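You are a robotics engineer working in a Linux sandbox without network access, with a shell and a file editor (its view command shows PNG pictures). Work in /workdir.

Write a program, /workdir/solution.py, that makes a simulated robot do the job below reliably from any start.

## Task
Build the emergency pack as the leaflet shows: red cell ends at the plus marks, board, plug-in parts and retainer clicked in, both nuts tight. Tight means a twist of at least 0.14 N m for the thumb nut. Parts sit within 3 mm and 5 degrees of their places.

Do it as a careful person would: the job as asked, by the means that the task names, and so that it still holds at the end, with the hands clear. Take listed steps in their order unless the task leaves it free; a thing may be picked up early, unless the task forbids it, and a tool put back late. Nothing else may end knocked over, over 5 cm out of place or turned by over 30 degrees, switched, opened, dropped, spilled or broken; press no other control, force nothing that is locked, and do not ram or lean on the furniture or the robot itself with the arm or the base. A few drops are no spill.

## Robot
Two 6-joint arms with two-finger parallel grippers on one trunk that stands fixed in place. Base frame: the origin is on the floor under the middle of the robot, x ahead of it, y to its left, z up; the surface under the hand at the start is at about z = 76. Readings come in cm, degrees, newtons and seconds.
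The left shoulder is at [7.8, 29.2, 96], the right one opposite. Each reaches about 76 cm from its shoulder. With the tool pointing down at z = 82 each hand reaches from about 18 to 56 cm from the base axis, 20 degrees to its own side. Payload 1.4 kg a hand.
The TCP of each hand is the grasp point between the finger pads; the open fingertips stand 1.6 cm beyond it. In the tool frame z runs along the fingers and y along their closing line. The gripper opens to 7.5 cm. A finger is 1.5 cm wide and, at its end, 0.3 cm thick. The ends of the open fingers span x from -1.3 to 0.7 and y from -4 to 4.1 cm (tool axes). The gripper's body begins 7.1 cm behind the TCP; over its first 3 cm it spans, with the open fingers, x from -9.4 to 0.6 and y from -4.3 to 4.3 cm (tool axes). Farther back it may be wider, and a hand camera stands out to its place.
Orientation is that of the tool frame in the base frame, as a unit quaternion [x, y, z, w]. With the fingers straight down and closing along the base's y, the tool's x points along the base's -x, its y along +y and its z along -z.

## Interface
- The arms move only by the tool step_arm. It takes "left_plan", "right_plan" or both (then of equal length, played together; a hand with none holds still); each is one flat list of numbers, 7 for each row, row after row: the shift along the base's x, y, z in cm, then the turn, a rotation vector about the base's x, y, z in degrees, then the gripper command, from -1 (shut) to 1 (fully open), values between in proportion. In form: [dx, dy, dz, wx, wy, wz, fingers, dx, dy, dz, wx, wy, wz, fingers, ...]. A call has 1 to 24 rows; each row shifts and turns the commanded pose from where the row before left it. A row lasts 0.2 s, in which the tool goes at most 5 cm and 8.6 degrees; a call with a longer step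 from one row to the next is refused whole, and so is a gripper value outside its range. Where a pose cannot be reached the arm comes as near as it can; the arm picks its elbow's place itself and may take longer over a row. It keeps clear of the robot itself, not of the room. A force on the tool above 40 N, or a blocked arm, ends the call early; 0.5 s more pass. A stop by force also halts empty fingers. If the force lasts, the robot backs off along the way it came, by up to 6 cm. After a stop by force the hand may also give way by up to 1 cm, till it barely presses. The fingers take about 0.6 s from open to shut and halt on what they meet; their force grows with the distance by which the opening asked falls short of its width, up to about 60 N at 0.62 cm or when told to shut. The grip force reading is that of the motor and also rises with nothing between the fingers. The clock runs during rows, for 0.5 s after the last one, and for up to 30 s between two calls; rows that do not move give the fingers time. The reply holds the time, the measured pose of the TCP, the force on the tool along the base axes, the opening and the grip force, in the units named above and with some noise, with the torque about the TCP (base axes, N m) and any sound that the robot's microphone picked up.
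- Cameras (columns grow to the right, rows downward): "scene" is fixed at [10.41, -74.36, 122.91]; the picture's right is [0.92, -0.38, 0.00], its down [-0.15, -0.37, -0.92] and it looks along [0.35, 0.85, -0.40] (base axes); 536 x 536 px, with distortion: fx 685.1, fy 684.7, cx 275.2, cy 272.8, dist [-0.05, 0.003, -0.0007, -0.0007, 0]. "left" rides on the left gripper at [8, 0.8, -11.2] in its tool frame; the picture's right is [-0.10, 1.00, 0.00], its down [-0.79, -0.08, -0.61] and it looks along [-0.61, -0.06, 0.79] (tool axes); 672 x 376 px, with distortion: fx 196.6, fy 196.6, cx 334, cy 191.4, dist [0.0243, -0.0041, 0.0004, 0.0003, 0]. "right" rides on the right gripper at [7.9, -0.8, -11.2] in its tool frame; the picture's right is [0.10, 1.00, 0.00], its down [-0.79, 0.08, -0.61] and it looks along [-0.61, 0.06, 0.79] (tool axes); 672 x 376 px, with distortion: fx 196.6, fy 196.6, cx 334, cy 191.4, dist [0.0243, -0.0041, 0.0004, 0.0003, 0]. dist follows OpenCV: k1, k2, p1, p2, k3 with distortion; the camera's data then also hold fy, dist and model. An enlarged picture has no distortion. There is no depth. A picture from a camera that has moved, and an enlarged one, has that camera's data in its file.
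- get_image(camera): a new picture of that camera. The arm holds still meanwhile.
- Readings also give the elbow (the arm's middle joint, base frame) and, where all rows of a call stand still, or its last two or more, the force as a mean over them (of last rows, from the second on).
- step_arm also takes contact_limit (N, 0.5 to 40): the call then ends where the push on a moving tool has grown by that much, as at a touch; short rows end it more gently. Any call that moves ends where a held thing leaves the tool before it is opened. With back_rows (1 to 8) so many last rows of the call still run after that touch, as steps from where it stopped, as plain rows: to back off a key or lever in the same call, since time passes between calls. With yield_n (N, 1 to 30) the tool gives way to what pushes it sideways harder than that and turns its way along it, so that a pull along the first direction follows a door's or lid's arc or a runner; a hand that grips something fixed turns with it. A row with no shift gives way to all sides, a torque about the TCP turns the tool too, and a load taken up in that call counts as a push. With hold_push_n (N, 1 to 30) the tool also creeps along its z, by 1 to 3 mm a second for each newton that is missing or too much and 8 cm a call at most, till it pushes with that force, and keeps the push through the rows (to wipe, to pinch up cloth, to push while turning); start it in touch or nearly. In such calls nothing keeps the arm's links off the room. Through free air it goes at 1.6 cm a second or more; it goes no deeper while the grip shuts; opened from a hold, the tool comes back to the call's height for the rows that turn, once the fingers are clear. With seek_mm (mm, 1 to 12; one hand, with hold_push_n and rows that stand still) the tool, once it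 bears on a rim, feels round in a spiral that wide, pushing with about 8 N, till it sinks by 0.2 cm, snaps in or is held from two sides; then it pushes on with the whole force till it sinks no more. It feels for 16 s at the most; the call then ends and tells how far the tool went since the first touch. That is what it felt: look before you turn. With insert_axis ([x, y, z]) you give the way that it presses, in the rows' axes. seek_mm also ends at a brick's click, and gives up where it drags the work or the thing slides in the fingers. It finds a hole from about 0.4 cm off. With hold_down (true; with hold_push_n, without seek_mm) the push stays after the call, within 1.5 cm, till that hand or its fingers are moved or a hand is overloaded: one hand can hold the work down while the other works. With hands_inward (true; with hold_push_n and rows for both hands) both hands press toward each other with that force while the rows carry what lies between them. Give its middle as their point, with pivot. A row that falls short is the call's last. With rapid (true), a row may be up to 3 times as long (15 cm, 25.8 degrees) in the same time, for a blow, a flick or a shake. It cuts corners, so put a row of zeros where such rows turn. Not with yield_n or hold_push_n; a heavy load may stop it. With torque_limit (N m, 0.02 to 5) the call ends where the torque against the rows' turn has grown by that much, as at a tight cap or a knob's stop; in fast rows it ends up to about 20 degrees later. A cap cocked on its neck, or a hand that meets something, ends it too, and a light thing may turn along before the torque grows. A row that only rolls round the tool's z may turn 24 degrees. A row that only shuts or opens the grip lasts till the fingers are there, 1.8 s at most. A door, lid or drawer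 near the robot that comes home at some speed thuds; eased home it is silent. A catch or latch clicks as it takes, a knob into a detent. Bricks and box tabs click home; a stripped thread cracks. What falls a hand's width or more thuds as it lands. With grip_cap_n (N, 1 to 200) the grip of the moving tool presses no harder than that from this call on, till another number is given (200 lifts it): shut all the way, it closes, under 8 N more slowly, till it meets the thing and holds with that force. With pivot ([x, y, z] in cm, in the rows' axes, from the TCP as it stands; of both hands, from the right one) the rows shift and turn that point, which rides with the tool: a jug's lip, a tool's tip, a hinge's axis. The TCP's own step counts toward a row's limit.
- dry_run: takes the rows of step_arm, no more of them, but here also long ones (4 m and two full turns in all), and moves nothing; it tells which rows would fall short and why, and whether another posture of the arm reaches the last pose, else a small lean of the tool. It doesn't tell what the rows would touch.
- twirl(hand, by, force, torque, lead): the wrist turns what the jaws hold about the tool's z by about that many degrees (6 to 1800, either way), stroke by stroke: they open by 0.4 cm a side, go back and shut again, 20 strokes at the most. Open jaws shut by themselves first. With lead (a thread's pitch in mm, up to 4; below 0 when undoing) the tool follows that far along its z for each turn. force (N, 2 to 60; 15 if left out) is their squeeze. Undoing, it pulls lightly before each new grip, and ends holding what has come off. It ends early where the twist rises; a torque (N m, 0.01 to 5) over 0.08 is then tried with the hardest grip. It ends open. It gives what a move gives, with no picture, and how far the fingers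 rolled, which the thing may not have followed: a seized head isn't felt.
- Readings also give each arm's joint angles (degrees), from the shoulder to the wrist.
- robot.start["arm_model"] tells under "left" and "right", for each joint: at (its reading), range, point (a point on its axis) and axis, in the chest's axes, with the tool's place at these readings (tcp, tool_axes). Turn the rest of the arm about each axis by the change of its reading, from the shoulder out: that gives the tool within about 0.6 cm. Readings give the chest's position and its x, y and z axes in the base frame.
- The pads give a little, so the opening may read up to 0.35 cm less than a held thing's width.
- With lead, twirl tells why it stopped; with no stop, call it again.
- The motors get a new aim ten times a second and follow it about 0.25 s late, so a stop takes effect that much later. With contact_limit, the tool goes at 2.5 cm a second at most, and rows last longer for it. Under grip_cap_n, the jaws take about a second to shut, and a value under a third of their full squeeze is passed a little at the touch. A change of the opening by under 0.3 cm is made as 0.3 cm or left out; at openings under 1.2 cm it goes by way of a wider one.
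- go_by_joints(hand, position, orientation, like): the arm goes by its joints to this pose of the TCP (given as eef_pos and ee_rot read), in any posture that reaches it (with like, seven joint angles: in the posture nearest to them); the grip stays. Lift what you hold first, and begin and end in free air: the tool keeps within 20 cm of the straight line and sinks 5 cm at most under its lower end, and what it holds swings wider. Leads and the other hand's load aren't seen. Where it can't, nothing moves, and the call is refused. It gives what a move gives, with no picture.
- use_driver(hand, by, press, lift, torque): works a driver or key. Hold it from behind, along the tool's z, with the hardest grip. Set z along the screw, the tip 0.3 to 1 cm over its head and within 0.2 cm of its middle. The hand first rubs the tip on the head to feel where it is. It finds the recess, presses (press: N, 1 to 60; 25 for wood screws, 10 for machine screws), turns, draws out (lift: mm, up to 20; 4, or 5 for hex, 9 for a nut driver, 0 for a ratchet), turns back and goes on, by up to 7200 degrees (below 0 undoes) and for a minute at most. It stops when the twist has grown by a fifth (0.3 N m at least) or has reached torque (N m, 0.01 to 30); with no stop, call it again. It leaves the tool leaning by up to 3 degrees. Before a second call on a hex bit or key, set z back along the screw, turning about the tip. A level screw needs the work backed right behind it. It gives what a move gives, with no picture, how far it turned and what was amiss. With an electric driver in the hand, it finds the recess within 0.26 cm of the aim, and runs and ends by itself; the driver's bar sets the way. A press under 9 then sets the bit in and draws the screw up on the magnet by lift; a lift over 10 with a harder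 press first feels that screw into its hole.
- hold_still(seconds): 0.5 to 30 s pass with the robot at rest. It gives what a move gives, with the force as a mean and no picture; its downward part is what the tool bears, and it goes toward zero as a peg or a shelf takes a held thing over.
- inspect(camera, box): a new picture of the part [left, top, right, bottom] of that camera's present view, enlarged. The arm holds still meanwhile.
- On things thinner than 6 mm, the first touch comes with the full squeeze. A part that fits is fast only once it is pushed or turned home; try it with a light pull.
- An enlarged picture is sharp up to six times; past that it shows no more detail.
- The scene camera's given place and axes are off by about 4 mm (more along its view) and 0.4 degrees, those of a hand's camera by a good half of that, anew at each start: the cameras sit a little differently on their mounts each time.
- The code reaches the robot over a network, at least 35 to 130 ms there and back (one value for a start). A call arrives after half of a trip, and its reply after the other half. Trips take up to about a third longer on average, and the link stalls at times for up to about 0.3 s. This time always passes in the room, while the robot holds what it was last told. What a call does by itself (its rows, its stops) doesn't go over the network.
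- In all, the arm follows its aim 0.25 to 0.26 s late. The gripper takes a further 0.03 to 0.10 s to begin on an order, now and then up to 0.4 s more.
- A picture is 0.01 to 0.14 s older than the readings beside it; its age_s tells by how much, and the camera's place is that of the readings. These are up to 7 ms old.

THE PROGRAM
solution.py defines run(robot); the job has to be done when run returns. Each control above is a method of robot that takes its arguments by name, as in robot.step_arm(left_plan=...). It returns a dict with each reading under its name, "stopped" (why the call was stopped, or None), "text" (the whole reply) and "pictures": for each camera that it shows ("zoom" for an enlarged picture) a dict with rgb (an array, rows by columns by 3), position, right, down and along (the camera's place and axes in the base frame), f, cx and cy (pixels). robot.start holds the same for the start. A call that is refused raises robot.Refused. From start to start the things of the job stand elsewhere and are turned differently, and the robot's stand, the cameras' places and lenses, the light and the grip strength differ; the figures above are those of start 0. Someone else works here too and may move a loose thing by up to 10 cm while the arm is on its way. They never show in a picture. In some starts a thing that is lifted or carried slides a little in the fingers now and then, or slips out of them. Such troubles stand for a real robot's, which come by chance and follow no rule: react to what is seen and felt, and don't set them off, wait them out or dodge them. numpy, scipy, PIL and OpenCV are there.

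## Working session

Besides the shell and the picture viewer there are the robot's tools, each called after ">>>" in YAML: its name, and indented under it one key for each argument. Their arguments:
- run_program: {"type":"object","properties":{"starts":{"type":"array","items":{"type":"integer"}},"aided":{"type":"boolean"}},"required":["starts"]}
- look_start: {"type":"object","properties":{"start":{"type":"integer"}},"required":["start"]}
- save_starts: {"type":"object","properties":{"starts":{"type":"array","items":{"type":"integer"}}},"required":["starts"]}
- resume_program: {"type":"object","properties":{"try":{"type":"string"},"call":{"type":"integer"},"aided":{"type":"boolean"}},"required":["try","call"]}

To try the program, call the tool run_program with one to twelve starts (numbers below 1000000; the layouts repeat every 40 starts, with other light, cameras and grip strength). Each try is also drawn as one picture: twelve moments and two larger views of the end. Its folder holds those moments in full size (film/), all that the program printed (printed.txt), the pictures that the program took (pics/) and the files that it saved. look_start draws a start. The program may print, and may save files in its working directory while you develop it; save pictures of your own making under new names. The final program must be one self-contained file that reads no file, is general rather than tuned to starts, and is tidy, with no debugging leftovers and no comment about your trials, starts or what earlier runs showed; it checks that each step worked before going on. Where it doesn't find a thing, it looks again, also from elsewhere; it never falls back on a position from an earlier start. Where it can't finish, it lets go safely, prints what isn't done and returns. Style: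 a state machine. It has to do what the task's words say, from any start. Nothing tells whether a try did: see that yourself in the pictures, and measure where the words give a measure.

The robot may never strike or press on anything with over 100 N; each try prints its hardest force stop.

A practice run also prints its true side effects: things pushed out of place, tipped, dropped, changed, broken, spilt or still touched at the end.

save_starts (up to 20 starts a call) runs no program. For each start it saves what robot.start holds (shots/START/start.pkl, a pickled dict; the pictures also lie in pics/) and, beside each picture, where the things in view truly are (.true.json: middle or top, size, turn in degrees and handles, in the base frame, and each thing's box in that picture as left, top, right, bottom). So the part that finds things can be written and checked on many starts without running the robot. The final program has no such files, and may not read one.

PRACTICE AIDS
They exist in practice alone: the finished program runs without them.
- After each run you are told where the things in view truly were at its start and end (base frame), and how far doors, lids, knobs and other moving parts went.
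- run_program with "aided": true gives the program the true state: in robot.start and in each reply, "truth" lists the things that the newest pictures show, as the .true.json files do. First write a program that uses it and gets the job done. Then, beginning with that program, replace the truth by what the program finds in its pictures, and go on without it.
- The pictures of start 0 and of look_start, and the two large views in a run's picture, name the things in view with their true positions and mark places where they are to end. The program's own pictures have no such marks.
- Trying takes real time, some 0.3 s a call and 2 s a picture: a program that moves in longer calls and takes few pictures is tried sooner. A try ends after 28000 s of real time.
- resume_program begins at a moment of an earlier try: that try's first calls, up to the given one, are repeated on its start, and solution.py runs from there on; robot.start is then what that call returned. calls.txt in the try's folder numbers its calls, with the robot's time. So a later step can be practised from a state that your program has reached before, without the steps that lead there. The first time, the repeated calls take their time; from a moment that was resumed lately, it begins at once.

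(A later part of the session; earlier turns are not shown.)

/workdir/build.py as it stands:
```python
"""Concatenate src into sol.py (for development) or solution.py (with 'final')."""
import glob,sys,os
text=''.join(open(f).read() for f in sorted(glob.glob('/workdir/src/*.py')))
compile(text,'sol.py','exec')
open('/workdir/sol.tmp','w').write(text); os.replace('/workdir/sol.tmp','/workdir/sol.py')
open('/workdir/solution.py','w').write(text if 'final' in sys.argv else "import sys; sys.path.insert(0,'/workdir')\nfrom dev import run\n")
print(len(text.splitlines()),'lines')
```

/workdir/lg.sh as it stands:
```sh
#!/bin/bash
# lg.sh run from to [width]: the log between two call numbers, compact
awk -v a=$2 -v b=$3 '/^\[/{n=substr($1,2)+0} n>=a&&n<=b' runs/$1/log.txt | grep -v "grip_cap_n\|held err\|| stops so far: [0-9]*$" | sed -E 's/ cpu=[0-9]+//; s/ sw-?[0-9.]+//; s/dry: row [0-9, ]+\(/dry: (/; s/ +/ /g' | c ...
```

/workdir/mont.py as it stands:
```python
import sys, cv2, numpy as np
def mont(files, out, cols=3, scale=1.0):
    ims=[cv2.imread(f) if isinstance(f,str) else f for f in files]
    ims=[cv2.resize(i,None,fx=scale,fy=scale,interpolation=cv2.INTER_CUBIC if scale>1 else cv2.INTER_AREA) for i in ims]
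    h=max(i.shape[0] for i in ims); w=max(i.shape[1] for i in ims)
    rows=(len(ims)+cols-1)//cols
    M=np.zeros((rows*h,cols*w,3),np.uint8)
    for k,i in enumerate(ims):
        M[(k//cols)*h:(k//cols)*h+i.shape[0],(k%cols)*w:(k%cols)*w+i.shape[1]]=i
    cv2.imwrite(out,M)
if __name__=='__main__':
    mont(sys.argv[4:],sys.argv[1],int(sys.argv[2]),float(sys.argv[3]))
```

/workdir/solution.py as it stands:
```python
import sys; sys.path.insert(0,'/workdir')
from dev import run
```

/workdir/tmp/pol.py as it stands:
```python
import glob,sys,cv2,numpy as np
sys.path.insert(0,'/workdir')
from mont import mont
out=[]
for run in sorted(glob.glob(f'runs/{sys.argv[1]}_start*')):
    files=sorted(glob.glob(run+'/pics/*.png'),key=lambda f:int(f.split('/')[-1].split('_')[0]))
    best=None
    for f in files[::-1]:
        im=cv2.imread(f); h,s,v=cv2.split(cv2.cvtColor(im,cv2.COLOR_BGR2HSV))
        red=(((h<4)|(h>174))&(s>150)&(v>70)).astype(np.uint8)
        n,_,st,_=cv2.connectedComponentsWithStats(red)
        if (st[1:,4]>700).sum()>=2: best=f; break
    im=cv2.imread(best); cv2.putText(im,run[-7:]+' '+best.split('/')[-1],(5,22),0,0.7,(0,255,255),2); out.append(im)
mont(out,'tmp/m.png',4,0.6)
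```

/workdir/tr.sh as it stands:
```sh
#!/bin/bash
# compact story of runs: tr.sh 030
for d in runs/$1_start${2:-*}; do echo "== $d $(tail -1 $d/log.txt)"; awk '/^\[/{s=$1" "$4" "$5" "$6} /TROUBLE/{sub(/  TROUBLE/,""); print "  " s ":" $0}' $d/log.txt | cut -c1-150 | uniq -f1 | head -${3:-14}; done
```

```bash
cd /workdir && ./tr.sh 040 2>&1 | cut -c1-200 | head -120; grep -l FAULT runs/040*/printed.txt 2>/dev/null; ls; ls runs | tail -15
```

```text
== runs/040_start170 END calls 2102 t=2454 cpu=332 real=3523
  [415] CARRY selector : the left arm was stopped in row 15 (left hand): the held thing left the tool; the commanded pose is now the measured one
  [1308] SET_DOWN retainer : the retainer has slid in the hand
  [1329] PICK retainer : the retainer is not where it was
  [1461] PICK cover : the cover is not where it was
  [1879] THREAD nut 2: the case is not where it was
== runs/040_start171 END calls 1695 t=1995 cpu=277 real=3161
  [1132] DRAG cover : there is no way to go on with the cover
== runs/040_start172 END calls 1972 t=2455 cpu=316 real=3509
  [440] SET_DOWN cover : the cover has slid in the hand
  [1272] PICK retainer : the fingers meet something beside the retainer
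== runs/040_start173 END calls 1827 t=2232 cpu=293 real=3290
  [317] PICK board : the board is not where it was
  [1037] PICK retainer : the retainer is not where it was
  [1235] CARRY cover : the left arm was stopped in row 8 (left hand): the held thing left the tool; the commanded pose is now the measured one
== runs/040_start175 END calls 1737 t=2272 cpu=283 real=3357
  [1165] INSERT cover : the cover has slid in the hand
  [1174] INSERT cover : the case is not where it was
== runs/040_start176 END calls 1738 t=2052 cpu=274 real=3142
  [661] PICK lamp : the lamp is not where it was
  [1048] PICK retainer : the retainer is not where it was
== runs/040_start177 END calls 1982 t=2568 cpu=313 real=3590
  [610] PICK mains : the mains is not where it was
  [1152] PICK retainer : the retainer is not where it was
== runs/040_start178 END calls 1809 t=2171 cpu=280 real=3300
== runs/040_start179 END calls 1909 t=2389 cpu=282 real=3384
  [947] PICK cell 1: the cell 1 is not where it was
  [1167] PICK retainer : the fingers meet something beside the retainer
== runs/040_start200 END calls 1768 t=2118 cpu=264 real=3144
== runs/040_start201 END calls 1752 t=2157 cpu=263 real=3220
  [1197] DRAG cover : there is no way to go on with the cover
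== runs/040_start203 END calls 1734 t=2058 cpu=270 real=3180
  [1020] PICK retainer : the retainer is not where it was
__pycache__
build.py
cfg.txt
dbg
dev.py
devlib.py
ed.py
ex2.py
exh.py
exlib.py
final_v1.py
h_e1.py
h_e2.py
h_e3.py
h_truth.py
hooks.py
layouts.py
lg.sh
metro.py
mont.py
off.py
pics
py
runs
shots
sol.py
solution.py
src
st.py
start0
summ.py
tmp
tr.sh
038_start167
038_start169
039_start160
040_start170
040_start171
040_start172
040_start173
040_start175
040_start176
040_start177
040_start178
040_start179
040_start200
040_start201
040_start203
```

```bash
cd /workdir && python3 tmp/pol.py 040 && ls -la tmp/m.png
```

```text
-rw-r--r-- 1 agent agent 1520099 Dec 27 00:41 tmp/m.png
```

View /workdir/tmp/m.png

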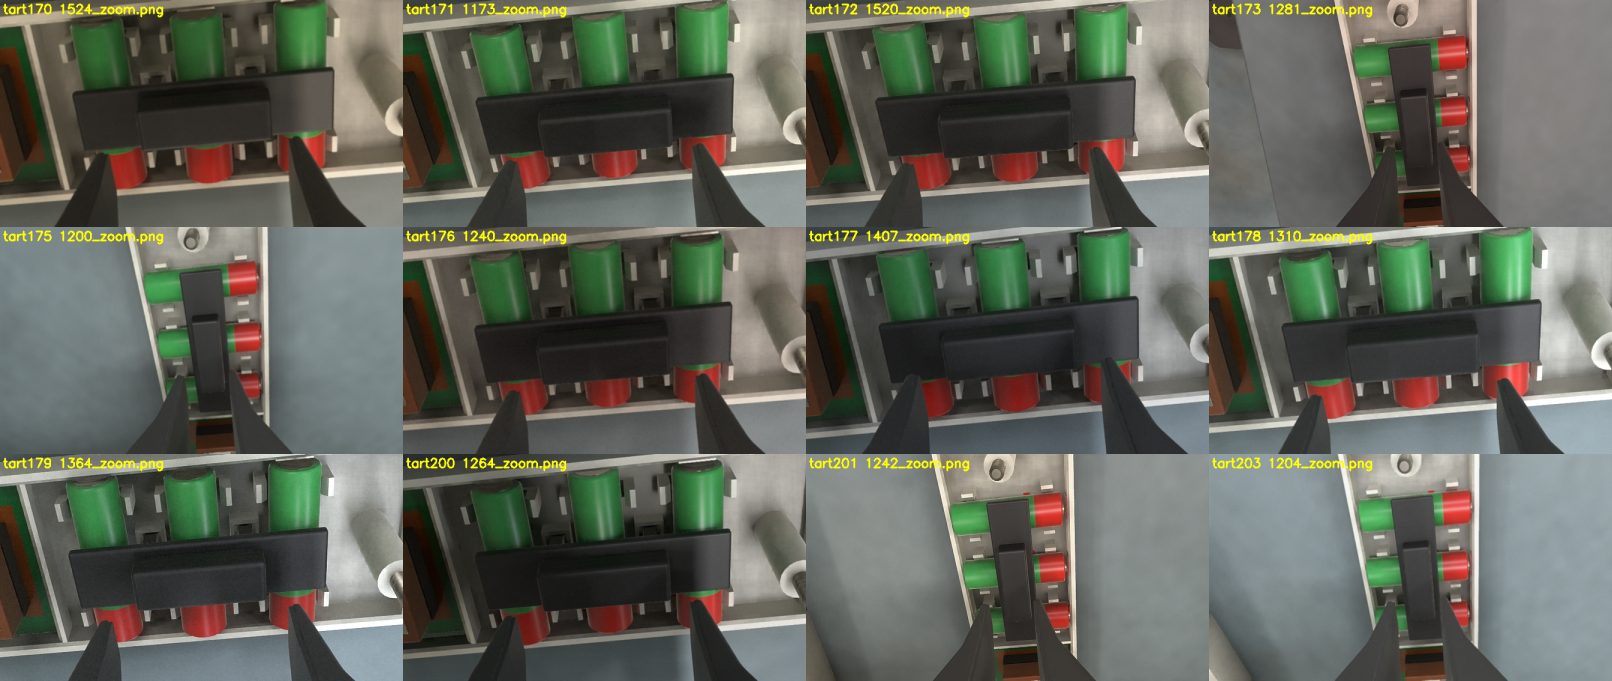

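```bash
cd /workdir && ./lg.sh 040_start171 1080 1200 180 | head -70
```

```text
[1087] t=1238 CARRY retainer
 hover left [34.82 13.4 79.9 ] lean/y (1, 101) q [ 26. 31. 108. 40. 91. 37.]
[1090] t=1244 INSERT retainer
 132 held_retainer s0.81 moved [ 0. 0. -0.01] [-0.1 -0.2 -0. ]
 133 case s0.77 moved [ 0. -0.1 0.02] [ 0.1 -0.2 -0. ]
 134 held_retainer s0.77 moved [-0. -0. 0.01] [-0. -0. 0.]
 135 case s0.77 moved [-0.01 -0.01 0.04] [-0.1 -0.1 0. ]
 #1110 step_arm {} F [1.4, 0.3, 17.0] g 51.6 M -0.05 o 3.5 z 79.75 | | heard: snap
 push 0.78:0 0.62:1 0.46:2 0.37:0 0.09:1 0.05:2 -0.04:6 -0.10:10 -0.16:13 -0.21:15 -0.28:17*
 entered -0.04
[1114] t=1265 CHECK retainer
 136 case s0.71 moved [0. 0.02 0.07] [-0.1 0.1 0.1]
 137 seat_retainer s0.77 moved [ 0.02 0. -0.06] [-0.7 1. -0.2]
[1116] t=1266 CHOOSE retainer
[1116] t=1266 PICK cover
 pick left cover [20.63 9.67 77.3 ] width 5.80 lean/y (5, -4) q [ 50. 10. 144. 22. 87. -43.]
 dry: (row 15: the arm would meet the robot's body; short by 1.6 cm and 0.0 degrees; no clear posture reaches the last pose from here; it does with t
 dry: (row 16: the arm would meet the robot's body; short by 1.6 cm and 0.0 degrees; no clear posture reaches the last pose from here; it does with t
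 dry: (row 17: the arm would meet the robot's body; short by 1.7 cm and 0.0 degrees; no clear posture reaches the last pose from here; it does with t
 -> False opening 7.51
 pick left cover [20.63 9.67 77.3 ] width 5.80 lean/y (15, -4) q [ 44. 4. 151. 15. 79. -48.]
 dry: (row 15: the arm would meet the robot's body; short by 1.1 cm and 0.0 degrees; no clear posture reaches the last pose from here; it does with t
 dry: (row 16: the arm would meet the robot's body; short by 1.0 cm and 0.0 degrees; no clear posture reaches the last pose from here; it does with t
 dry: (row 17: the arm would meet the robot's body; short by 1.3 cm and 0.0 degrees; no clear posture reaches the last pose from here; it does with t
 -> False opening 7.51
 pick left cover [20.63 9.67 77.3 ] width 5.80 lean/y (5, -4) q [ 46. 7. 148. 22. 86. -48.]
 dry: (row 15: the arm would meet the robot's body; short by 1.4 cm and 0.0 degrees; no clear posture reaches the last pose from here; it does with t
 dry: (row 17: the arm would meet the robot's body; short by 1.6 cm and 0.0 degrees; no clear posture reaches the last pose from here; it does with t
 -> False opening 7.51
 pick left cover [20.63 9.67 77.3 ] width 5.80 lean/y (25, -4) q [ 44. 4. 153. 6. 71. -47.]
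 dry: (row 15: the arm would meet the robot's body; short by 1.5 cm and 0.0 degrees; no clear posture reaches the last pose from here; it does with t
 dry: (row 16: the arm would meet the robot's body; short by 1.5 cm and 0.0 degrees; no clear posture reaches the last pose from here; it does with t
 dry: (row 17: the arm would meet the robot's body; short by 1.8 cm and 0.0 degrees; no clear posture reaches the last pose from here; it does with t
 -> False opening 7.51
 pick left cover [20.63 9.67 77.3 ] width 5.80 lean/y (5, -4) q [ 51. 13. 141. 30. 93. -43.]
 dry: (row 15: the arm would meet the robot's body; short by 1.3 cm and 0.0 degrees; no clear posture reaches the last pose from here; it does with t
 dry: (row 16: the arm would meet the robot's body; short by 0.3 cm and 0.0 degrees; no clear posture reaches the last pose from here; it does wi
 -> False opening 7.51
[1132] t=1270 DRAG cover
 138 cover s0.98 moved [ 0.11 0.07 -0.06] [ 0.1 -0.1 -0. ]
 descend 0.88:2 0.45:0 0.16:2 -0.04:1
 TROUBLE there is no way to go on with the cover
[1148] t=1288 CHOOSE cover
[1148] t=1288 LOCATE cover
 examine [25.75 9.74 77.24] ['cover']
 view 139 cove 0.99 s0.99 a0.77 d0 | cove 0.99 s0.99 a0.77 d0 | cove 0.73 s0.73 a0.33 d180 | cove 0.73 s0.73 a0.33 d180
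 view 140 cove 0.95 s0.92 a0.34 d0 | cove 0.95 s0.92 a0.34 d0
 found cover [25.75 9.75 77.3 ] up [ 0. -0. 1.] yaw x/y -95 -5 
[1159] t=1304 LOCATE cover
[1159] t=1304 CHOOSE cover
[1159] t=1304 PICK cover
 pick left cover [25.75 9.75 77.3 ] width 5.80 lean/y (0, -5) q [ 49. 23. 127. 30. 90. -46.]
 141 cover s0.99 moved [ 0.03 -0.06 -0.02] [-0.1 -0.2 -0.1]
 descend 2.04:1 1.59:-0 0.97:1 0.51:1 0.00:0
 142 held_cover s0.99 moved [ 0.03 -0. 0. ] [-0.7 -0.3 -0.3]
 -> True opening 5.75
[1176] t=1326 CARRY cover
 hover left [28.97 6.89 79.49] lean/y (1, 11) q [ 49. 32. 107. 41. 90. -30.]
[1179] t=1329 INSERT cover
 143 held_cover s0.97 moved [-0. -0. 0.03] [-0. 0. -0.]
 144 case s0.70 moved [-0.06 0.08 0.02] [ 0.1 -0. 0.2]
 descend 1.84:1 1.79:0 1.49:-1 1.44:0 1.33:1 1.21:-0 0.95:-0 0.90:0 0.62:1 0.49:0 0.36:2 0.33:3 0.30:8 0.35:5 0.37:2
 entered 0.07
```

```bash
cd /workdir && python3 build.py final && wc -l solution.py && awk 'length>120' solution.py | wc -l && python3 tmp/unused.py; grep -n -i -E "open\(|import |print\(|truth|start [0-9]|TODO|debug|trial|earlier run" solution.py | head -40; sed -n 1,60p solution.py; cp solution.py final_v2.py
```

```text
3142 lines
3142 solution.py
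0
def run
def __init__
def __init__
def __init__
def __init__
def __init__
def __init__
def __init__
def __init__
def __init__
def __init__
def __init__
def __init__
def __init__
def __init__
def __init__
def locate
def choose
def carry
def insert
def check
def thread
def screw
def recover
def give_up
def finish
def report
9:import contextlib
10:import copy
11:import enum
12:import functools
13:import itertools
14:import math
16:import cv2
17:import numpy as np
18:from scipy import ndimage
19:from scipy.spatial import cKDTree
20:from scipy.spatial.transform import Rotation
1814:    """Compares the coloured patches of a kind of thing, at trial poses, with a picture."""
3132:            print(f"Not done: {', '.join(undone)}. The last trouble: {(self.troubles or ['too many moves'])[-1]}.")
3134:            print(f"Pressed into the seat, but not heard to click: {', '.join(unheard)}.")
3136:            print("The pack is built.")
"""Builds the emergency pack in the leaflet's order, as a state machine (see `State` and `Job` at the end).

The hands' cameras do all the finding: edge models of the things are fitted to enlarged pictures. The case and the
cover first serve as marks from which each arm's errors are worked out. Each part is then measured before it is
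gripped, in the hand together with its seat, and once more in the seat; clicks are listened for and the nuts' twist
is felt. A step that fails raises `Trouble`, after which the hands draw back and what is in doubt is looked for anew.
"""

import contextlib
import copy
import enum
import functools
import itertools
import math

import cv2
import numpy as np
from scipy import ndimage
from scipy.spatial import cKDTree
from scipy.spatial.transform import Rotation

# ---------------------------------------------------------------- geometry
# Lengths are in cm and angles in degrees. A pose is a 4 x 4 matrix.

TABLE_Z = 76.0
X, Y, Z = np.eye(3)


def unit(v):
    v = np.asarray(v, float)
    return v / max(np.linalg.norm(v), 1e-12)


def grid(*axes):
    return np.stack(np.meshgrid(*axes, indexing="ij"), -1).reshape(-1, len(axes)).astype(float)


def rot(vector):
    """Rotation matrix of a rotation vector."""
    return cv2.Rodrigues(np.radians(np.asarray(vector, float)))[0]


def rotvec(matrix):
    return np.degrees(Rotation.from_matrix(matrix[:3, :3]).as_rotvec())


def rx(a):
    c, s = math.cos(math.radians(a)), math.sin(math.radians(a))
    return np.array([[1, 0, 0], [0, c, -s], [0, s, c]])


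def ry(a):
    c, s = math.cos(math.radians(a)), math.sin(math.radians(a))
    return np.array([[c, 0, s], [0, 1, 0], [-s, 0, c]])


def rz(a):
    c, s = math.cos(math.radians(a)), math.sin(math.radians(a))
    return np.array([[c, -s, 0], [s, c, 0], [0, 0, 1]])
```

>>> run_program:
  starts: [39,260,261,262,263,264,265,266,267,268,269,270]
  aided: false

```text
start 39: the program ran to its end; ended at 2096 s after 1714 calls; force stops 0; side effects: none; picture: runs/041_start39/film.png
truly, at the start (base frame, cm): pack case middle [51.2, -11.7, 78.5], turned 75.0 degrees; battery cell middle [45.9, -30.5, 77.5], turned -92.0 degrees; battery cell middle [45.8, -34.6, 77.5], turned -92.0 degrees; battery cell middle [36.1, -50.6, 76.7], turned -122.0 degrees; pack cover middle [33.8, -12.0, 77.3], turned -98.0 degrees; control board middle [57.5, -35.1, 77.0], turned -102.0 degrees; fuse carrier middle [60.9, -3.8, 76.5], turned 1.0 degrees; current selector middle [61.5, 3.0, 76.6], turned -120.0 degrees; test button middle [55.3, 27.3, 77.1], turned 98.0 degrees; lamp terminal middle [32.6, 13.7, 76.5], turned -129.0 degrees; mains terminal middle [48.3, 14.1, 77.1], turned -168.0 degrees; cell retainer middle [41.9, 20.3, 77.5], turned -169.0 degrees; thumb nut middle [35.9, -34.5, 76.6], turned -88.0 degrees; thumb nut middle [36.4, -44.7, 76.6], turned 127.0 degrees; cell rest middle [45.8, -34.6, 76.8], turned -92.0 degrees; kitting block middle [50.0, 21.0, 76.6], turned -90.0 degrees
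truly, at the end (base frame, cm): pack case middle [45.0, -7.6, 78.5], turned -91.0 degrees; battery cell middle [45.0, -3.0, 77.2], turned -91.0 degrees; pack cover middle [45.0, -7.5, 78.7], turned -91.0 degrees; control board middle [45.0, -12.0, 77.7], turned -91.0 degrees; fuse carrier middle [45.0, -6.2, 77.9], turned 89.0 degrees; test button middle [44.9, -14.0, 78.6], turned 180.0 degrees; lamp terminal middle [44.9, -16.0, 77.9], turned 89.0 degrees; mains terminal middle [44.9, -18.0, 77.9], turned 89.0 degrees; cell retainer middle [45.1, -0.1, 77.8], turned -91.0 degrees; thumb nut middle [45.2, 5.1, 80.6], turned -17.0 degrees; thumb nut middle [44.8, -20.3, 80.6], turned -19.0 degrees; cell rest middle [45.8, -34.5, 76.8], turned -92.0 degrees; kitting block middle [49.9, 21.1, 76.6], turned -91.0 degrees
The pack is built.

start 260: the program ran to its end; ended at 2205 s after 1926 calls; force stops 0; side effects: none; picture: runs/041_start260/film.png
truly, at the start (base frame, cm): pack case middle [49.4, -6.8, 78.5], turned 121.0 degrees; battery cell middle [38.8, -28.8, 77.5], turned -87.0 degrees; battery cell middle [50.1, -33.9, 76.7], turned -6.0 degrees; battery cell middle [33.8, -46.3, 76.7], turned 1.0 degrees; pack cover middle [31.9, -8.1, 77.3], turned 89.0 degrees; control board middle [57.5, -33.0, 77.0], turned 98.0 degrees; fuse carrier middle [42.0, 12.7, 77.1], turned -89.0 degrees; current selector middle [50.8, 36.8, 76.6], turned 97.0 degrees; test button middle [44.8, 8.7, 76.5], turned -143.0 degrees; lamp terminal middle [27.2, 24.7, 76.5], turned 117.0 degrees; mains terminal middle [32.2, 26.5, 76.5], turned -152.0 degrees; cell retainer middle [51.1, 24.0, 77.5], turned -100.0 degrees; thumb nut middle [29.4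, -30.4, 76.6], turned -54.0 degrees; thumb nut middle [40.8, -46.9, 76.6], turned 127.0 degrees; cell rest middle [39.0, -32.8, 76.8], turned -87.0 degrees; kitting block middle [45.0, 21.0, 76.6], turned -90.0 degrees
truly, at the end (base frame, cm): pack case middle [42.1, -8.6, 78.5], turned 87.0 degrees; battery cell middle [41.8, -13.4, 77.2], turned 86.0 degrees; battery cell middle [41.5, -18.9, 77.2], turned 87.0 degrees; pack cover middle [42.1, -8.6, 78.7], turned 87.0 degrees; control board middle [42.4, -4.2, 77.7], turned 86.0 degrees; fuse carrier middle [42.0, -10.0, 77.9], turned 86.0 degrees; current selector middle [42.1, -7.8, 77.9], turned 86.0 degrees; test button middle [42.5, -2.2, 78.6], turned -4.0 degrees; lamp terminal middle [42.6, -0.2, 77.9], turned 86.0 degrees; mains terminal middle [42.7, 1.7, 77.9], turned -94.0 degrees; cell retainer middle [41.7, -16.1, 77.8], turned -93.0 degrees; thumb nut middle [42.9, 4.0, 80.6], turned -138.0 degrees; thumb nut middle [41.3, -21.3, 80.6], turned 72.0 degrees; cell rest middle [39.0, -32.7, 76.8], turned -87.0 degrees; kitting block middle [45.6, 20.8, 76.6], turned -89.0 degrees
The pack is built.

start 261: the program ran to its end; ended at 1857 s after 1639 calls; force stops 0; side effects: none; picture: runs/041_start261/film.png
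truly, at the start (base frame, cm): pack case middle [61.3, 2.2, 78.5], turned 80.0 degrees; battery cell middle [49.5, -9.9, 76.7], turned -106.0 degrees; battery cell middle [57.5, -25.4, 76.7], turned -2.0 degrees; battery cell middle [47.2, -32.1, 76.7], turned 117.0 degrees; pack cover middle [46.6, 5.7, 77.3], turned -74.0 degrees; control board middle [63.8, -28.0, 77.0], turned 96.0 degrees; fuse carrier middle [41.5, 28.9, 76.5], turned -30.0 degrees; current selector middle [51.2, 54.3, 76.6], turned -17.0 degrees; test button middle [37.4, 24.4, 76.5], turned -90.0 degrees; lamp terminal middle [56.2, 19.7, 76.5], turned -104.0 degrees; mains terminal middle [69.8, 25.3, 76.5], turned 43.0 degrees; cell retainer middle [56.9, 31.8, 78.0], turned 75.0 degrees; thumb nut middle [41.3, -13.3, 76.6], turned -126.0 degrees; thumb nut middle [37.0, -30.3, 76.6], turned 137.0 degrees; cell rest middle [51.0, -20.0, 76.8], turned -90.0 degrees; kitting block middle [55.0, 36.0, 76.6], turned -90.0 degrees
truly, at the end (base frame, cm): pack case middle [42.9, 8.3, 78.5], turned 66.0 degrees; battery cell middle [38.9, -1.1, 77.2], turned -114.0 degrees; battery cell middle [39.8, 1.5, 77.2], turned 66.0 degrees; battery cell middle [41.0, 4.1, 77.2], turned 66.0 degrees; pack cover middle [42.9, 8.3, 78.7], turned 66.0 degrees; control board middle [44.7, 12.4, 77.7], turned 66.0 degrees; fuse carrier middle [42.4, 7.1, 77.9], turned 66.0 degrees; current selector middle [43.3, 9.1, 77.9], turned -114.0 degrees; test button middle [45.5, 14.2, 78.6], turned -24.0 degrees; cell retainer middle [39.9, 1.5, 77.8], turned 66.0 degrees; thumb nut middle [48.1, 19.9, 80.6], turned 83.0 degrees; thumb nut middle [37.8, -3.3, 80.6], turned 72.0 degrees; kitting block middle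 [55.0, 36.0, 76.6], turned -90.0 degrees; cell rest middle [51.0, -20.0, 76.8], turned -90.0 degrees
The pack is built.

start 262: the program ran to its end; ended at 4430 s after 4028 calls; force stops 0; side effects: em nut1 on the floor; picture: runs/041_start262/film.png
truly, at the start (base frame, cm): pack case middle [42.0, 1.9, 78.5], turned -94.0 degrees; battery cell middle [41.3, -16.2, 76.7], turned 134.0 degrees; battery cell middle [48.5, -24.5, 76.7], turned 160.0 degrees; battery cell middle [26.9, -31.1, 76.7], turned -172.0 degrees; pack cover middle [31.3, 5.0, 77.3], turned -88.0 degrees; control board middle [54.1, -26.9, 77.0], turned 110.0 degrees; fuse carrier middle [54.9, 29.0, 76.5], turned -22.0 degrees; current selector middle [52.8, 20.6, 76.6], turned -30.0 degrees; test button middle [49.8, 16.6, 76.5], turned 153.0 degrees; lamp terminal middle [28.0, 29.8, 76.5], turned 86.0 degrees; mains terminal middle [52.9, 10.0, 76.5], turned 2.0 degrees; cell retainer middle [45.5, 27.1, 78.0], turned -114.0 degrees; thumb nut middle [32.2, -16.0, 76.6], turned -121.0 degrees; thumb nut middle [32.9, -28.9, 76.6], turned 30.0 degrees; cell rest middle [41.0, -25.0, 76.8], turned -90.0 degrees; kitting block middle [41.6, 31.9, 76.6], turned -97.0 degrees
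truly, at the end (base frame, cm): pack case middle [42.1, 1.9, 78.5], turned -94.0 degrees; battery cell middle [42.4, 6.6, 77.2], turned -94.0 degrees; battery cell middle [42.6, 9.4, 77.2], turned -93.0 degrees; pack cover middle [42.1, 1.8, 78.7], turned -94.0 degrees; control board middle [41.8, -2.5, 77.7], turned -94.0 degrees; test button middle [41.7, -4.5, 78.6], turned 85.0 degrees; lamp terminal middle [41.5, -6.5, 77.9], turned -94.0 degrees; mains terminal middle [41.4, -8.5, 77.9], turned -94.0 degrees; cell retainer middle [42.6, 9.4, 77.8], turned 86.0 degrees; thumb nut middle [41.2, -10.8, 80.6], turned 113.0 degrees; thumb nut middle [279.7, 18.3, 0.6], turned 43.0 degrees; kitting block middle [41.6, 31.9, 76.6], turned -97.0 degrees; cell rest middle [41.2, -25.0, 76.8], turned -91.0 degrees
Not done: nut 2. The last trouble: there is no way to go on with the nut 2.

start 263: the program ran to its end; ended at 2188 s after 1830 calls; force stops 0; side effects: none; picture: runs/041_start263/film.png
truly, at the start (base frame, cm): pack case middle [46.5, -4.6, 78.5], turned -84.0 degrees; battery cell middle [35.5, -22.3, 76.7], turned 104.0 degrees; battery cell middle [46.0, -30.0, 77.5], turned -90.0 degrees; battery cell middle [51.6, -37.2, 76.7], turned -38.0 degrees; pack cover middle [32.9, -0.3, 77.3], turned 104.0 degrees; control board middle [61.9, -21.9, 77.0], turned -95.0 degrees; fuse carrier middle [43.0, 19.0, 77.1], turned 173.0 degrees; current selector middle [35.9, 29.1, 76.6], turned 167.0 degrees; test button middle [54.6, 9.8, 76.5], turned 155.0 degrees; lamp terminal middle [75.8, 22.9, 76.5], turned -83.0 degrees; mains terminal middle [61.8, -9.6, 76.5], turned 25.0 degrees; cell retainer middle [48.3, 16.5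, 77.5], turned -54.0 degrees; thumb nut middle [34.3, -17.7, 76.6], turned 145.0 degrees; thumb nut middle [36.8, -29.0, 76.6], turned -31.0 degrees; cell rest middle [46.0, -30.0, 76.8], turned -90.0 degrees; kitting block middle [49.3, 25.0, 76.6], turned -85.0 degrees
truly, at the end (base frame, cm): pack case middle [44.2, -5.3, 78.5], turned -78.0 degrees; battery cell middle [43.3, -0.7, 77.2], turned -78.0 degrees; battery cell middle [42.7, 2.0, 77.2], turned -78.0 degrees; battery cell middle [42.2, 4.7, 77.2], turned -78.0 degrees; pack cover middle [44.3, -5.4, 78.7], turned -79.0 degrees; fuse carrier middle [43.9, -3.9, 77.9], turned -78.0 degrees; current selector middle [44.4, -6.1, 77.9], turned -78.0 degrees; test button middle [45.5, -11.6, 78.6], turned -168.0 degrees; mains terminal middle [46.3, -15.5, 77.9], turned -78.0 degrees; cell retainer middle [42.7, 2.0, 77.8], turned 102.0 degrees; thumb nut middle [41.6, 7.1, 80.6], turned 19.0 degrees; thumb nut middle [46.8, -17.7, 80.6], turned 159.0 degrees; cell rest middle [46.0, -30.0, 76.8], turned -90.0 degrees; kitting block middle [49.2, 25.0, 76.6], turned -85.0 degrees
The pack is built.

start 264: the program ran to its end; ended at 2649 s after 2183 calls; force stops 0; side effects: none; picture: runs/041_start264/film.png
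truly, at the start (base frame, cm): pack case middle [49.5, 12.1, 78.5], turned -104.0 degrees; battery cell middle [44.8, -6.3, 76.7], turned -101.0 degrees; battery cell middle [46.2, -17.1, 77.5], turned -87.0 degrees; battery cell middle [46.5, -21.0, 77.5], turned -87.0 degrees; pack cover middle [33.8, 14.4, 77.3], turned -83.0 degrees; control board middle [57.4, -14.3, 77.0], turned -116.0 degrees; fuse carrier middle [68.1, 53.2, 76.5], turned 165.0 degrees; current selector middle [38.0, 32.1, 76.6], turned 6.0 degrees; test button middle [52.9, 33.7, 77.1], turned 154.0 degrees; lamp terminal middle [60.6, 18.1, 76.5], turned 133.0 degrees; mains terminal middle [38.9, 37.2, 76.5], turned -152.0 degrees; cell retainer middle [48.4, 49.0, 77.5], turned -55.0 degrees; thumb nut middle [34.6, -4.7, 76.6], turned -76.0 degrees; thumb nut middle [37.6, -18.1, 76.6], turned 27.0 degrees; kitting block middle [52.7, 39.3, 76.6], turned -97.0 degrees; cell rest middle [46.2, -17.1, 76.8], turned -87.0 degrees
truly, at the end (base frame, cm): pack case middle [41.3, 14.4, 78.5], turned -114.0 degrees; battery cell middle [45.4, 23.7, 77.2], turned -114.0 degrees; battery cell middle [44.3, 21.2, 77.2], turned -114.0 degrees; battery cell middle [43.2, 18.6, 77.2], turned 66.0 degrees; pack cover middle [41.3, 14.3, 78.7], turned -114.0 degrees; control board middle [39.5, 10.3, 77.7], turned -114.0 degrees; current selector middle [41.0, 13.6, 77.9], turned 66.0 degrees; test button middle [38.7, 8.5, 78.6], turned -25.0 degrees; lamp terminal middle [37.9, 6.7, 77.9], turned -113.0 degrees; mains terminal middle [37.1, 4.8, 77.9], turned -114.0 degrees; cell retainer middle [44.3, 21.2, 77.8], turned -114.0 degrees; thumb nut middle [46.4, 26.0, 80.6], turned 142.0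 degrees; thumb nut middle [36.2, 2.7, 80.6], turned -164.0 degrees; kitting block middle [52.7, 39.3, 76.6], turned -97.0 degrees; cell rest middle [44.6, -21.0, 76.8], turned -87.0 degrees
The pack is built.

start 265: the program ran to its end; ended at 2519 s after 2108 calls; force stops 0; side effects: none; picture: runs/041_start265/film.png
truly, at the start (base frame, cm): pack case middle [53.0, 5.4, 78.5], turned -99.0 degrees; battery cell middle [43.5, -18.6, 77.1], turned 45.0 degrees; battery cell middle [37.4, -25.0, 76.7], turned 131.0 degrees; battery cell middle [45.7, -38.2, 76.7], turned -5.0 degrees; pack cover middle [38.0, 2.0, 77.3], turned -92.0 degrees; control board middle [61.3, -22.8, 77.0], turned 52.0 degrees; fuse carrier middle [34.2, 29.8, 76.5], turned 90.0 degrees; current selector middle [55.5, 27.8, 77.2], turned 54.0 degrees; test button middle [66.7, 33.3, 76.5], turned -53.0 degrees; lamp terminal middle [31.4, 11.6, 76.5], turned 31.0 degrees; mains terminal middle [63.4, 15.6, 76.5], turned 64.0 degrees; cell retainer middle [44.2, 19.3, 76.9], turned 79.0 degrees; thumb nut middle [33.3, -16.5, 76.6], turned -99.0 degrees; thumb nut middle [39.7, -40.1, 76.6], turned -164.0 degrees; cell rest middle [47.9, -25.5, 76.8], turned -88.0 degrees; kitting block middle [50.3, 33.3, 76.6], turned -92.0 degrees
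truly, at the end (base frame, cm): pack case middle [40.9, 1.1, 78.5], turned -133.0 degrees; battery cell middle [44.1, 4.6, 77.2], turned -133.0 degrees; battery cell middle [47.9, 8.6, 77.2], turned -133.0 degrees; battery cell middle [45.9, 6.5, 77.2], turned -133.0 degrees; pack cover middle [41.0, 1.1, 78.7], turned -133.0 degrees; control board middle [37.9, -2.1, 77.7], turned -132.0 degrees; fuse carrier middle [41.8, 2.1, 77.9], turned -132.0 degrees; test button middle [36.5, -3.6, 78.6], turned -44.0 degrees; lamp terminal middle [35.2, -5.1, 77.9], turned -132.0 degrees; cell retainer middle [46.0, 6.6, 77.8], turned -133.0 degrees; thumb nut middle [49.5, 10.4, 80.6], turned -40.0 degrees; thumb nut middle [32.3, -8.2, 80.6], turned 28.0 degrees; kitting block middle [50.3, 33.3, 76.6], turned -92.0 degrees; cell rest middle [47.9, -25.5, 76.8], turned -88.0 degrees
The pack is built.

start 266: the program ran to its end; ended at 2278 s after 1971 calls; force stops 0; side effects: none; picture: runs/041_start266/film.png
truly, at the start (base frame, cm): pack case middle [46.1, -10.6, 78.5], turned 85.0 degrees; battery cell middle [41.7, -29.2, 77.5], turned -92.0 degrees; battery cell middle [41.6, -33.3, 77.5], turned -92.0 degrees; battery cell middle [28.1, -38.7, 76.7], turned -101.0 degrees; pack cover middle [26.8, 2.4, 77.3], turned 92.0 degrees; control board middle [62.2, -32.8, 77.0], turned -54.0 degrees; fuse carrier middle [52.9, 37.3, 76.5], turned 143.0 degrees; current selector middle [56.7, 2.2, 76.6], turned 43.0 degrees; test button middle [34.0, 4.6, 76.5], turned -101.0 degrees; lamp terminal middle [65.0, 23.6, 76.5], turned -151.0 degrees; mains terminal middle [57.0, -8.1, 76.5], turned -46.0 degrees; cell retainer middle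 [35.2, 14.5, 77.4], turned -121.0 degrees; thumb nut middle [31.0, -24.2, 76.6], turned -148.0 degrees; thumb nut middle [30.5, -29.4, 76.6], turned -64.0 degrees; cell rest middle [41.6, -33.2, 76.8], turned -92.0 degrees; kitting block middle [44.3, 22.4, 76.6], turned -90.0 degrees
truly, at the end (base frame, cm): pack case middle [41.4, -7.6, 78.5], turned 80.0 degrees; battery cell middle [40.1, -14.9, 77.2], turned 80.0 degrees; battery cell middle [39.6, -17.7, 77.2], turned 81.0 degrees; battery cell middle [40.6, -12.2, 77.2], turned 80.0 degrees; pack cover middle [41.4, -7.5, 78.7], turned 80.0 degrees; control board middle [42.2, -3.2, 77.7], turned 80.0 degrees; fuse carrier middle [41.2, -9.0, 77.9], turned 80.0 degrees; current selector middle [41.5, -6.8, 77.9], turned 80.0 degrees; test button middle [42.5, -1.3, 78.6], turned -101.0 degrees; lamp terminal middle [42.8, 0.7, 77.9], turned -100.0 degrees; cell retainer middle [40.1, -15.0, 77.8], turned 80.0 degrees; thumb nut middle [43.6, 4.9, 80.6], turned -45.0 degrees; thumb nut middle [39.2, -20.1, 80.6], turned 94.0 degrees; cell rest middle [41.6, -33.2, 76.8], turned -91.0 degrees; kitting block middle [44.7, 22.3, 76.6], turned -91.0 degrees
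The pack is built.

start 267: the program ran to its end; ended at 2066 s after 1710 calls; force stops 0; side effects: none; picture: runs/041_start267/film.png
truly, at the start (base frame, cm): pack case middle [50.4, 2.3, 78.5], turned 83.0 degrees; battery cell middle [53.0, -20.3, 76.7], turned -18.0 degrees; battery cell middle [34.7, -11.8, 76.7], turned -72.0 degrees; battery cell middle [35.3, -23.5, 76.7], turned -79.0 degrees; pack cover middle [33.6, 20.7, 77.3], turned -87.0 degrees; control board middle [57.9, -29.3, 77.0], turned 77.0 degrees; fuse carrier middle [68.7, 37.9, 76.5], turned -36.0 degrees; current selector middle [46.5, 29.4, 77.2], turned 176.0 degrees; test button middle [32.2, 1.8, 76.5], turned -127.0 degrees; lamp terminal middle [52.3, 34.1, 77.1], turned -119.0 degrees; mains terminal middle [54.4, 51.1, 76.5], turned 45.0 degrees; cell retainer middle [44.5, 37.3, 77.3], turned 135.0 degrees; thumb nut middle [41.1, 1.1, 76.6], turned 20.0 degrees; thumb nut middle [39.4, -18.4, 76.6], turned -62.0 degrees; cell rest middle [47.0, -24.9, 76.8], turned -83.0 degrees; kitting block middle [53.3, 32.1, 76.6], turned -92.0 degrees
truly, at the end (base frame, cm): pack case middle [33.9, 19.5, 78.5], turned 85.0 degrees; battery cell middle [33.0, 9.2, 77.2], turned -95.0 degrees; battery cell middle [33.3, 12.1, 77.2], turned 85.0 degrees; battery cell middle [33.5, 14.8, 77.2], turned 85.0 degrees; pack cover middle [33.9, 19.6, 78.7], turned 85.0 degrees; control board middle [34.4, 23.9, 77.7], turned 85.0 degrees; fuse carrier middle [33.9, 18.1, 77.9], turned -95.0 degrees; test button middle [34.5, 25.9, 78.6], turned 85.0 degrees; mains terminal middle [34.9, 29.9, 77.9], turned 85.0 degrees; cell retainer middle [33.2, 12.0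, 77.8], turned -95.0 degrees; thumb nut middle [35.2, 32.2, 80.6], turned -166.0 degrees; thumb nut middle [32.8, 6.9, 80.6], turned -144.0 degrees; cell rest middle [47.0, -24.9, 76.8], turned -83.0 degrees; kitting block middle [53.4, 32.1, 76.6], turned -91.0 degrees
The pack is built.

start 268: the program ran to its end; ended at 2237 s after 1895 calls; force stops 0; side effects: none; picture: runs/041_start268/film.png
truly, at the start (base frame, cm): pack case middle [44.7, 2.3, 78.5], turned 83.0 degrees; battery cell middle [41.9, -14.1, 76.7], turned 90.0 degrees; battery cell middle [47.2, -23.3, 76.7], turned 179.0 degrees; battery cell middle [41.1, -28.6, 77.5], turned -73.0 degrees; pack cover middle [33.1, 3.5, 77.3], turned -93.0 degrees; control board middle [55.9, -26.9, 77.0], turned -109.0 degrees; fuse carrier middle [64.1, 27.5, 76.5], turned 84.0 degrees; current selector middle [43.1, 28.0, 77.0], turned -37.0 degrees; test button middle [59.7, 12.6, 76.5], turned 68.0 degrees; lamp terminal middle [26.7, 5.3, 76.5], turned -95.0 degrees; mains terminal middle [55.6, 1.3, 76.5], turned 130.0 degrees; cell retainer middle [33.8, 43.7, 77.0], turned -148.0 degrees; thumb nut middle [26.2, -9.7, 76.6], turned 136.0 degrees; thumb nut middle [29.2, -23.7, 76.6], turned -153.0 degrees; kitting block middle [37.0, 32.6, 76.6], turned -119.0 degrees; cell rest middle [40.0, -24.8, 76.8], turned -73.0 degrees
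truly, at the end (base frame, cm): pack case middle [44.1, 7.3, 78.5], turned 77.0 degrees; battery cell middle [42.5, 0.0, 77.2], turned 77.0 degrees; battery cell middle [41.9, -2.7, 77.2], turned 77.0 degrees; battery cell middle [43.1, 2.8, 77.2], turned 77.0 degrees; pack cover middle [44.1, 7.4, 78.7], turned 77.0 degrees; control board middle [45.1, 11.6, 77.7], turned 77.0 degrees; current selector middle [44.3, 8.1, 77.9], turned -102.0 degrees; test button middle [45.6, 13.6, 78.6], turned -104.0 degrees; lamp terminal middle [46.0, 15.5, 77.9], turned 77.0 degrees; mains terminal middle [46.5, 17.5, 77.9], turned -103.0 degrees; cell retainer middle [42.5, 0.0, 77.8], turned -103.0 degrees; thumb nut middle [47.0, 19.7, 80.6], turned 76.0 degrees; thumb nut middle [41.3, -5.1, 80.6], turned -71.0 degrees; kitting block middle [36.5, 32.4, 76.6], turned -119.0 degrees; cell rest middle [39.9, -24.7, 76.8], turned -73.0 degrees
The pack is built.

start 269: the program ran to its end; ended at 2228 s after 1917 calls; force stops 0; side effects: none; picture: runs/041_start269/film.png
truly, at the start (base frame, cm): pack case middle [47.3, 8.0, 78.5], turned -93.0 degrees; battery cell middle [54.3, -10.3, 76.7], turned 1.0 degrees; battery cell middle [59.0, -11.4, 76.7], turned -4.0 degrees; battery cell middle [46.1, -32.8, 76.7], turned 156.0 degrees; pack cover middle [33.3, 16.2, 77.3], turned 100.0 degrees; control board middle [65.1, -20.2, 77.0], turned -100.0 degrees; fuse carrier middle [55.7, 18.1, 76.5], turned 64.0 degrees; current selector middle [58.1, 10.7, 76.6], turned 30.0 degrees; test button middle [63.2, 29.5, 76.5], turned -140.0 degrees; lamp terminal middle [50.7, 55.5, 76.5], turned 68.0 degrees; mains terminal middle [44.0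, 34.1, 76.9], turned -135.0 degrees; cell retainer middle [46.6, 40.4, 77.5], turned -12.0 degrees; thumb nut middle [33.6, -11.1, 76.6], turned -28.0 degrees; thumb nut middle [34.5, -26.6, 76.6], turned 31.0 degrees; cell rest middle [46.0, -20.0, 76.8], turned -90.0 degrees; kitting block middle [51.9, 34.1, 76.6], turned -92.0 degrees
truly, at the end (base frame, cm): pack case middle [38.0, 10.0, 78.5], turned -94.0 degrees; battery cell middle [38.5, 17.5, 77.2], turned -94.0 degrees; battery cell middle [38.3, 14.6, 77.2], turned -94.0 degrees; battery cell middle [38.8, 20.2, 77.2], turned -94.0 degrees; pack cover middle [38.1, 10.0, 78.7], turned -94.0 degrees; control board middle [37.7, 5.6, 77.7], turned -94.0 degrees; fuse carrier middle [38.1, 11.4, 77.9], turned 86.0 degrees; current selector middle [37.9, 9.2, 77.9], turned -93.0 degrees; test button middle [37.5, 3.6, 78.6], turned 86.0 degrees; lamp terminal middle [37.4, 1.6, 77.9], turned -94.0 degrees; mains terminal middle [37.3, -0.4, 77.9], turned 86.0 degrees; cell retainer middle [38.5, 17.5, 77.8], turned -94.0 degrees; thumb nut middle [37.1, -2.7, 80.6], turned -171.0 degrees; thumb nut middle [38.8, 22.6, 80.6], turned 29.0 degrees; kitting block middle [51.6, 34.0, 76.6], turned -92.0 degrees; cell rest middle [46.0, -20.0, 76.8], turned -90.0 degrees
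The pack is built.

start 270: the program ran to its end; ended at 2324 s after 2042 calls; force stops 0; side effects: none; picture: runs/041_start270/film.png
truly, at the start (base frame, cm): pack case middle [52.7, 19.5, 78.5], turned 91.0 degrees; battery cell middle [35.8, -3.6, 77.5], turned -79.0 degrees; battery cell middle [33.6, -25.4, 76.7], turned 45.0 degrees; battery cell middle [25.1, -19.7, 76.7], turned -24.0 degrees; pack cover middle [25.1, 20.2, 77.3], turned 91.0 degrees; control board middle [49.3, -13.6, 77.0], turned 74.0 degrees; fuse carrier middle [46.8, 48.0, 77.1], turned -14.0 degrees; current selector middle [33.7, 23.4, 76.6], turned 151.0 degrees; test button middle [42.9, 22.4, 76.5], turned 11.0 degrees; lamp terminal middle [57.4, 50.0, 76.5], turned 37.0 degrees; mains terminal middle [40.6, 14.4, 76.5], turned 92.0 degrees; cell retainer middle [32.3, 39.8, 77.5], turned -167.0 degrees; thumb nut middle [25.9, -10.7, 76.6], turned -31.0 degrees; thumb nut middle [27.0, -25.3, 76.6], turned 54.0 degrees; cell rest middle [36.6, -7.6, 76.8], turned -79.0 degrees; kitting block middle [40.0, 41.0, 76.6], turned -90.0 degrees
truly, at the end (base frame, cm): pack case middle [27.6, 7.1, 78.5], turned 73.0 degrees; battery cell middle [25.4, 0.0, 77.2], turned 73.0 degrees; battery cell middle [24.6, -2.7, 77.2], turned 73.0 degrees; battery cell middle [26.2, 2.7, 77.2], turned 73.0 degrees; pack cover middle [27.6, 7.2, 78.7], turned 73.0 degrees; control board middle [28.9, 11.3, 77.7], turned 73.0 degrees; fuse carrier middle [27.2, 5.8, 77.9], turned -108.0 degrees; current selector middle [27.8, 7.9, 77.9], turned 72.0 degrees; test button middle [29.5, 13.2, 78.6], turned 73.0 degrees; mains terminal middle [30.7, 17.1,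 77.9], turned 73.0 degrees; cell retainer middle [25.4, 0.0, 77.8], turned -107.0 degrees; thumb nut middle [31.3, 19.3, 80.6], turned 174.0 degrees; thumb nut middle [23.9, -5.0, 80.6], turned -35.0 degrees; kitting block middle [40.0, 41.0, 76.6], turned -90.0 degrees; cell rest middle [36.6, -7.6, 76.8], turned -79.0 degrees
The pack is built.
```

```bash
cd /workdir && ls runs/041_start262 runs/041_start262/film && cat runs/041_start262/printed.txt | tail -5 && wc -l runs/041_start262/calls.txt && grep -n -i -E "thud|left the tool|stopped" runs/041_start262/calls.txt | cut -c1-220 | head -30; sed -n '1500,1503p' runs/041_start262/calls.txt | cut -c1-300
```

```text
runs/041_start262:
calls.txt
film
film.png
pics
printed.txt
solution.py

runs/041_start262/film:
00_0s.png
01_79s.png
02_211s.png
03_410s.png
04_778s.png
05_1062s.png
06_1609s.png
07_2194s.png
08_2697s.png
09_3149s.png
10_3869s.png
11_4430s.png
Not done: nut 2. The last trouble: there is no way to go on with the nut 2.
4028 runs/041_start262/calls.txt
1500 1773.2 s step_arm
1501 1774.0 s step_arm
1502 1774.8 s step_arm
1503 1775.7 s step_arm
```

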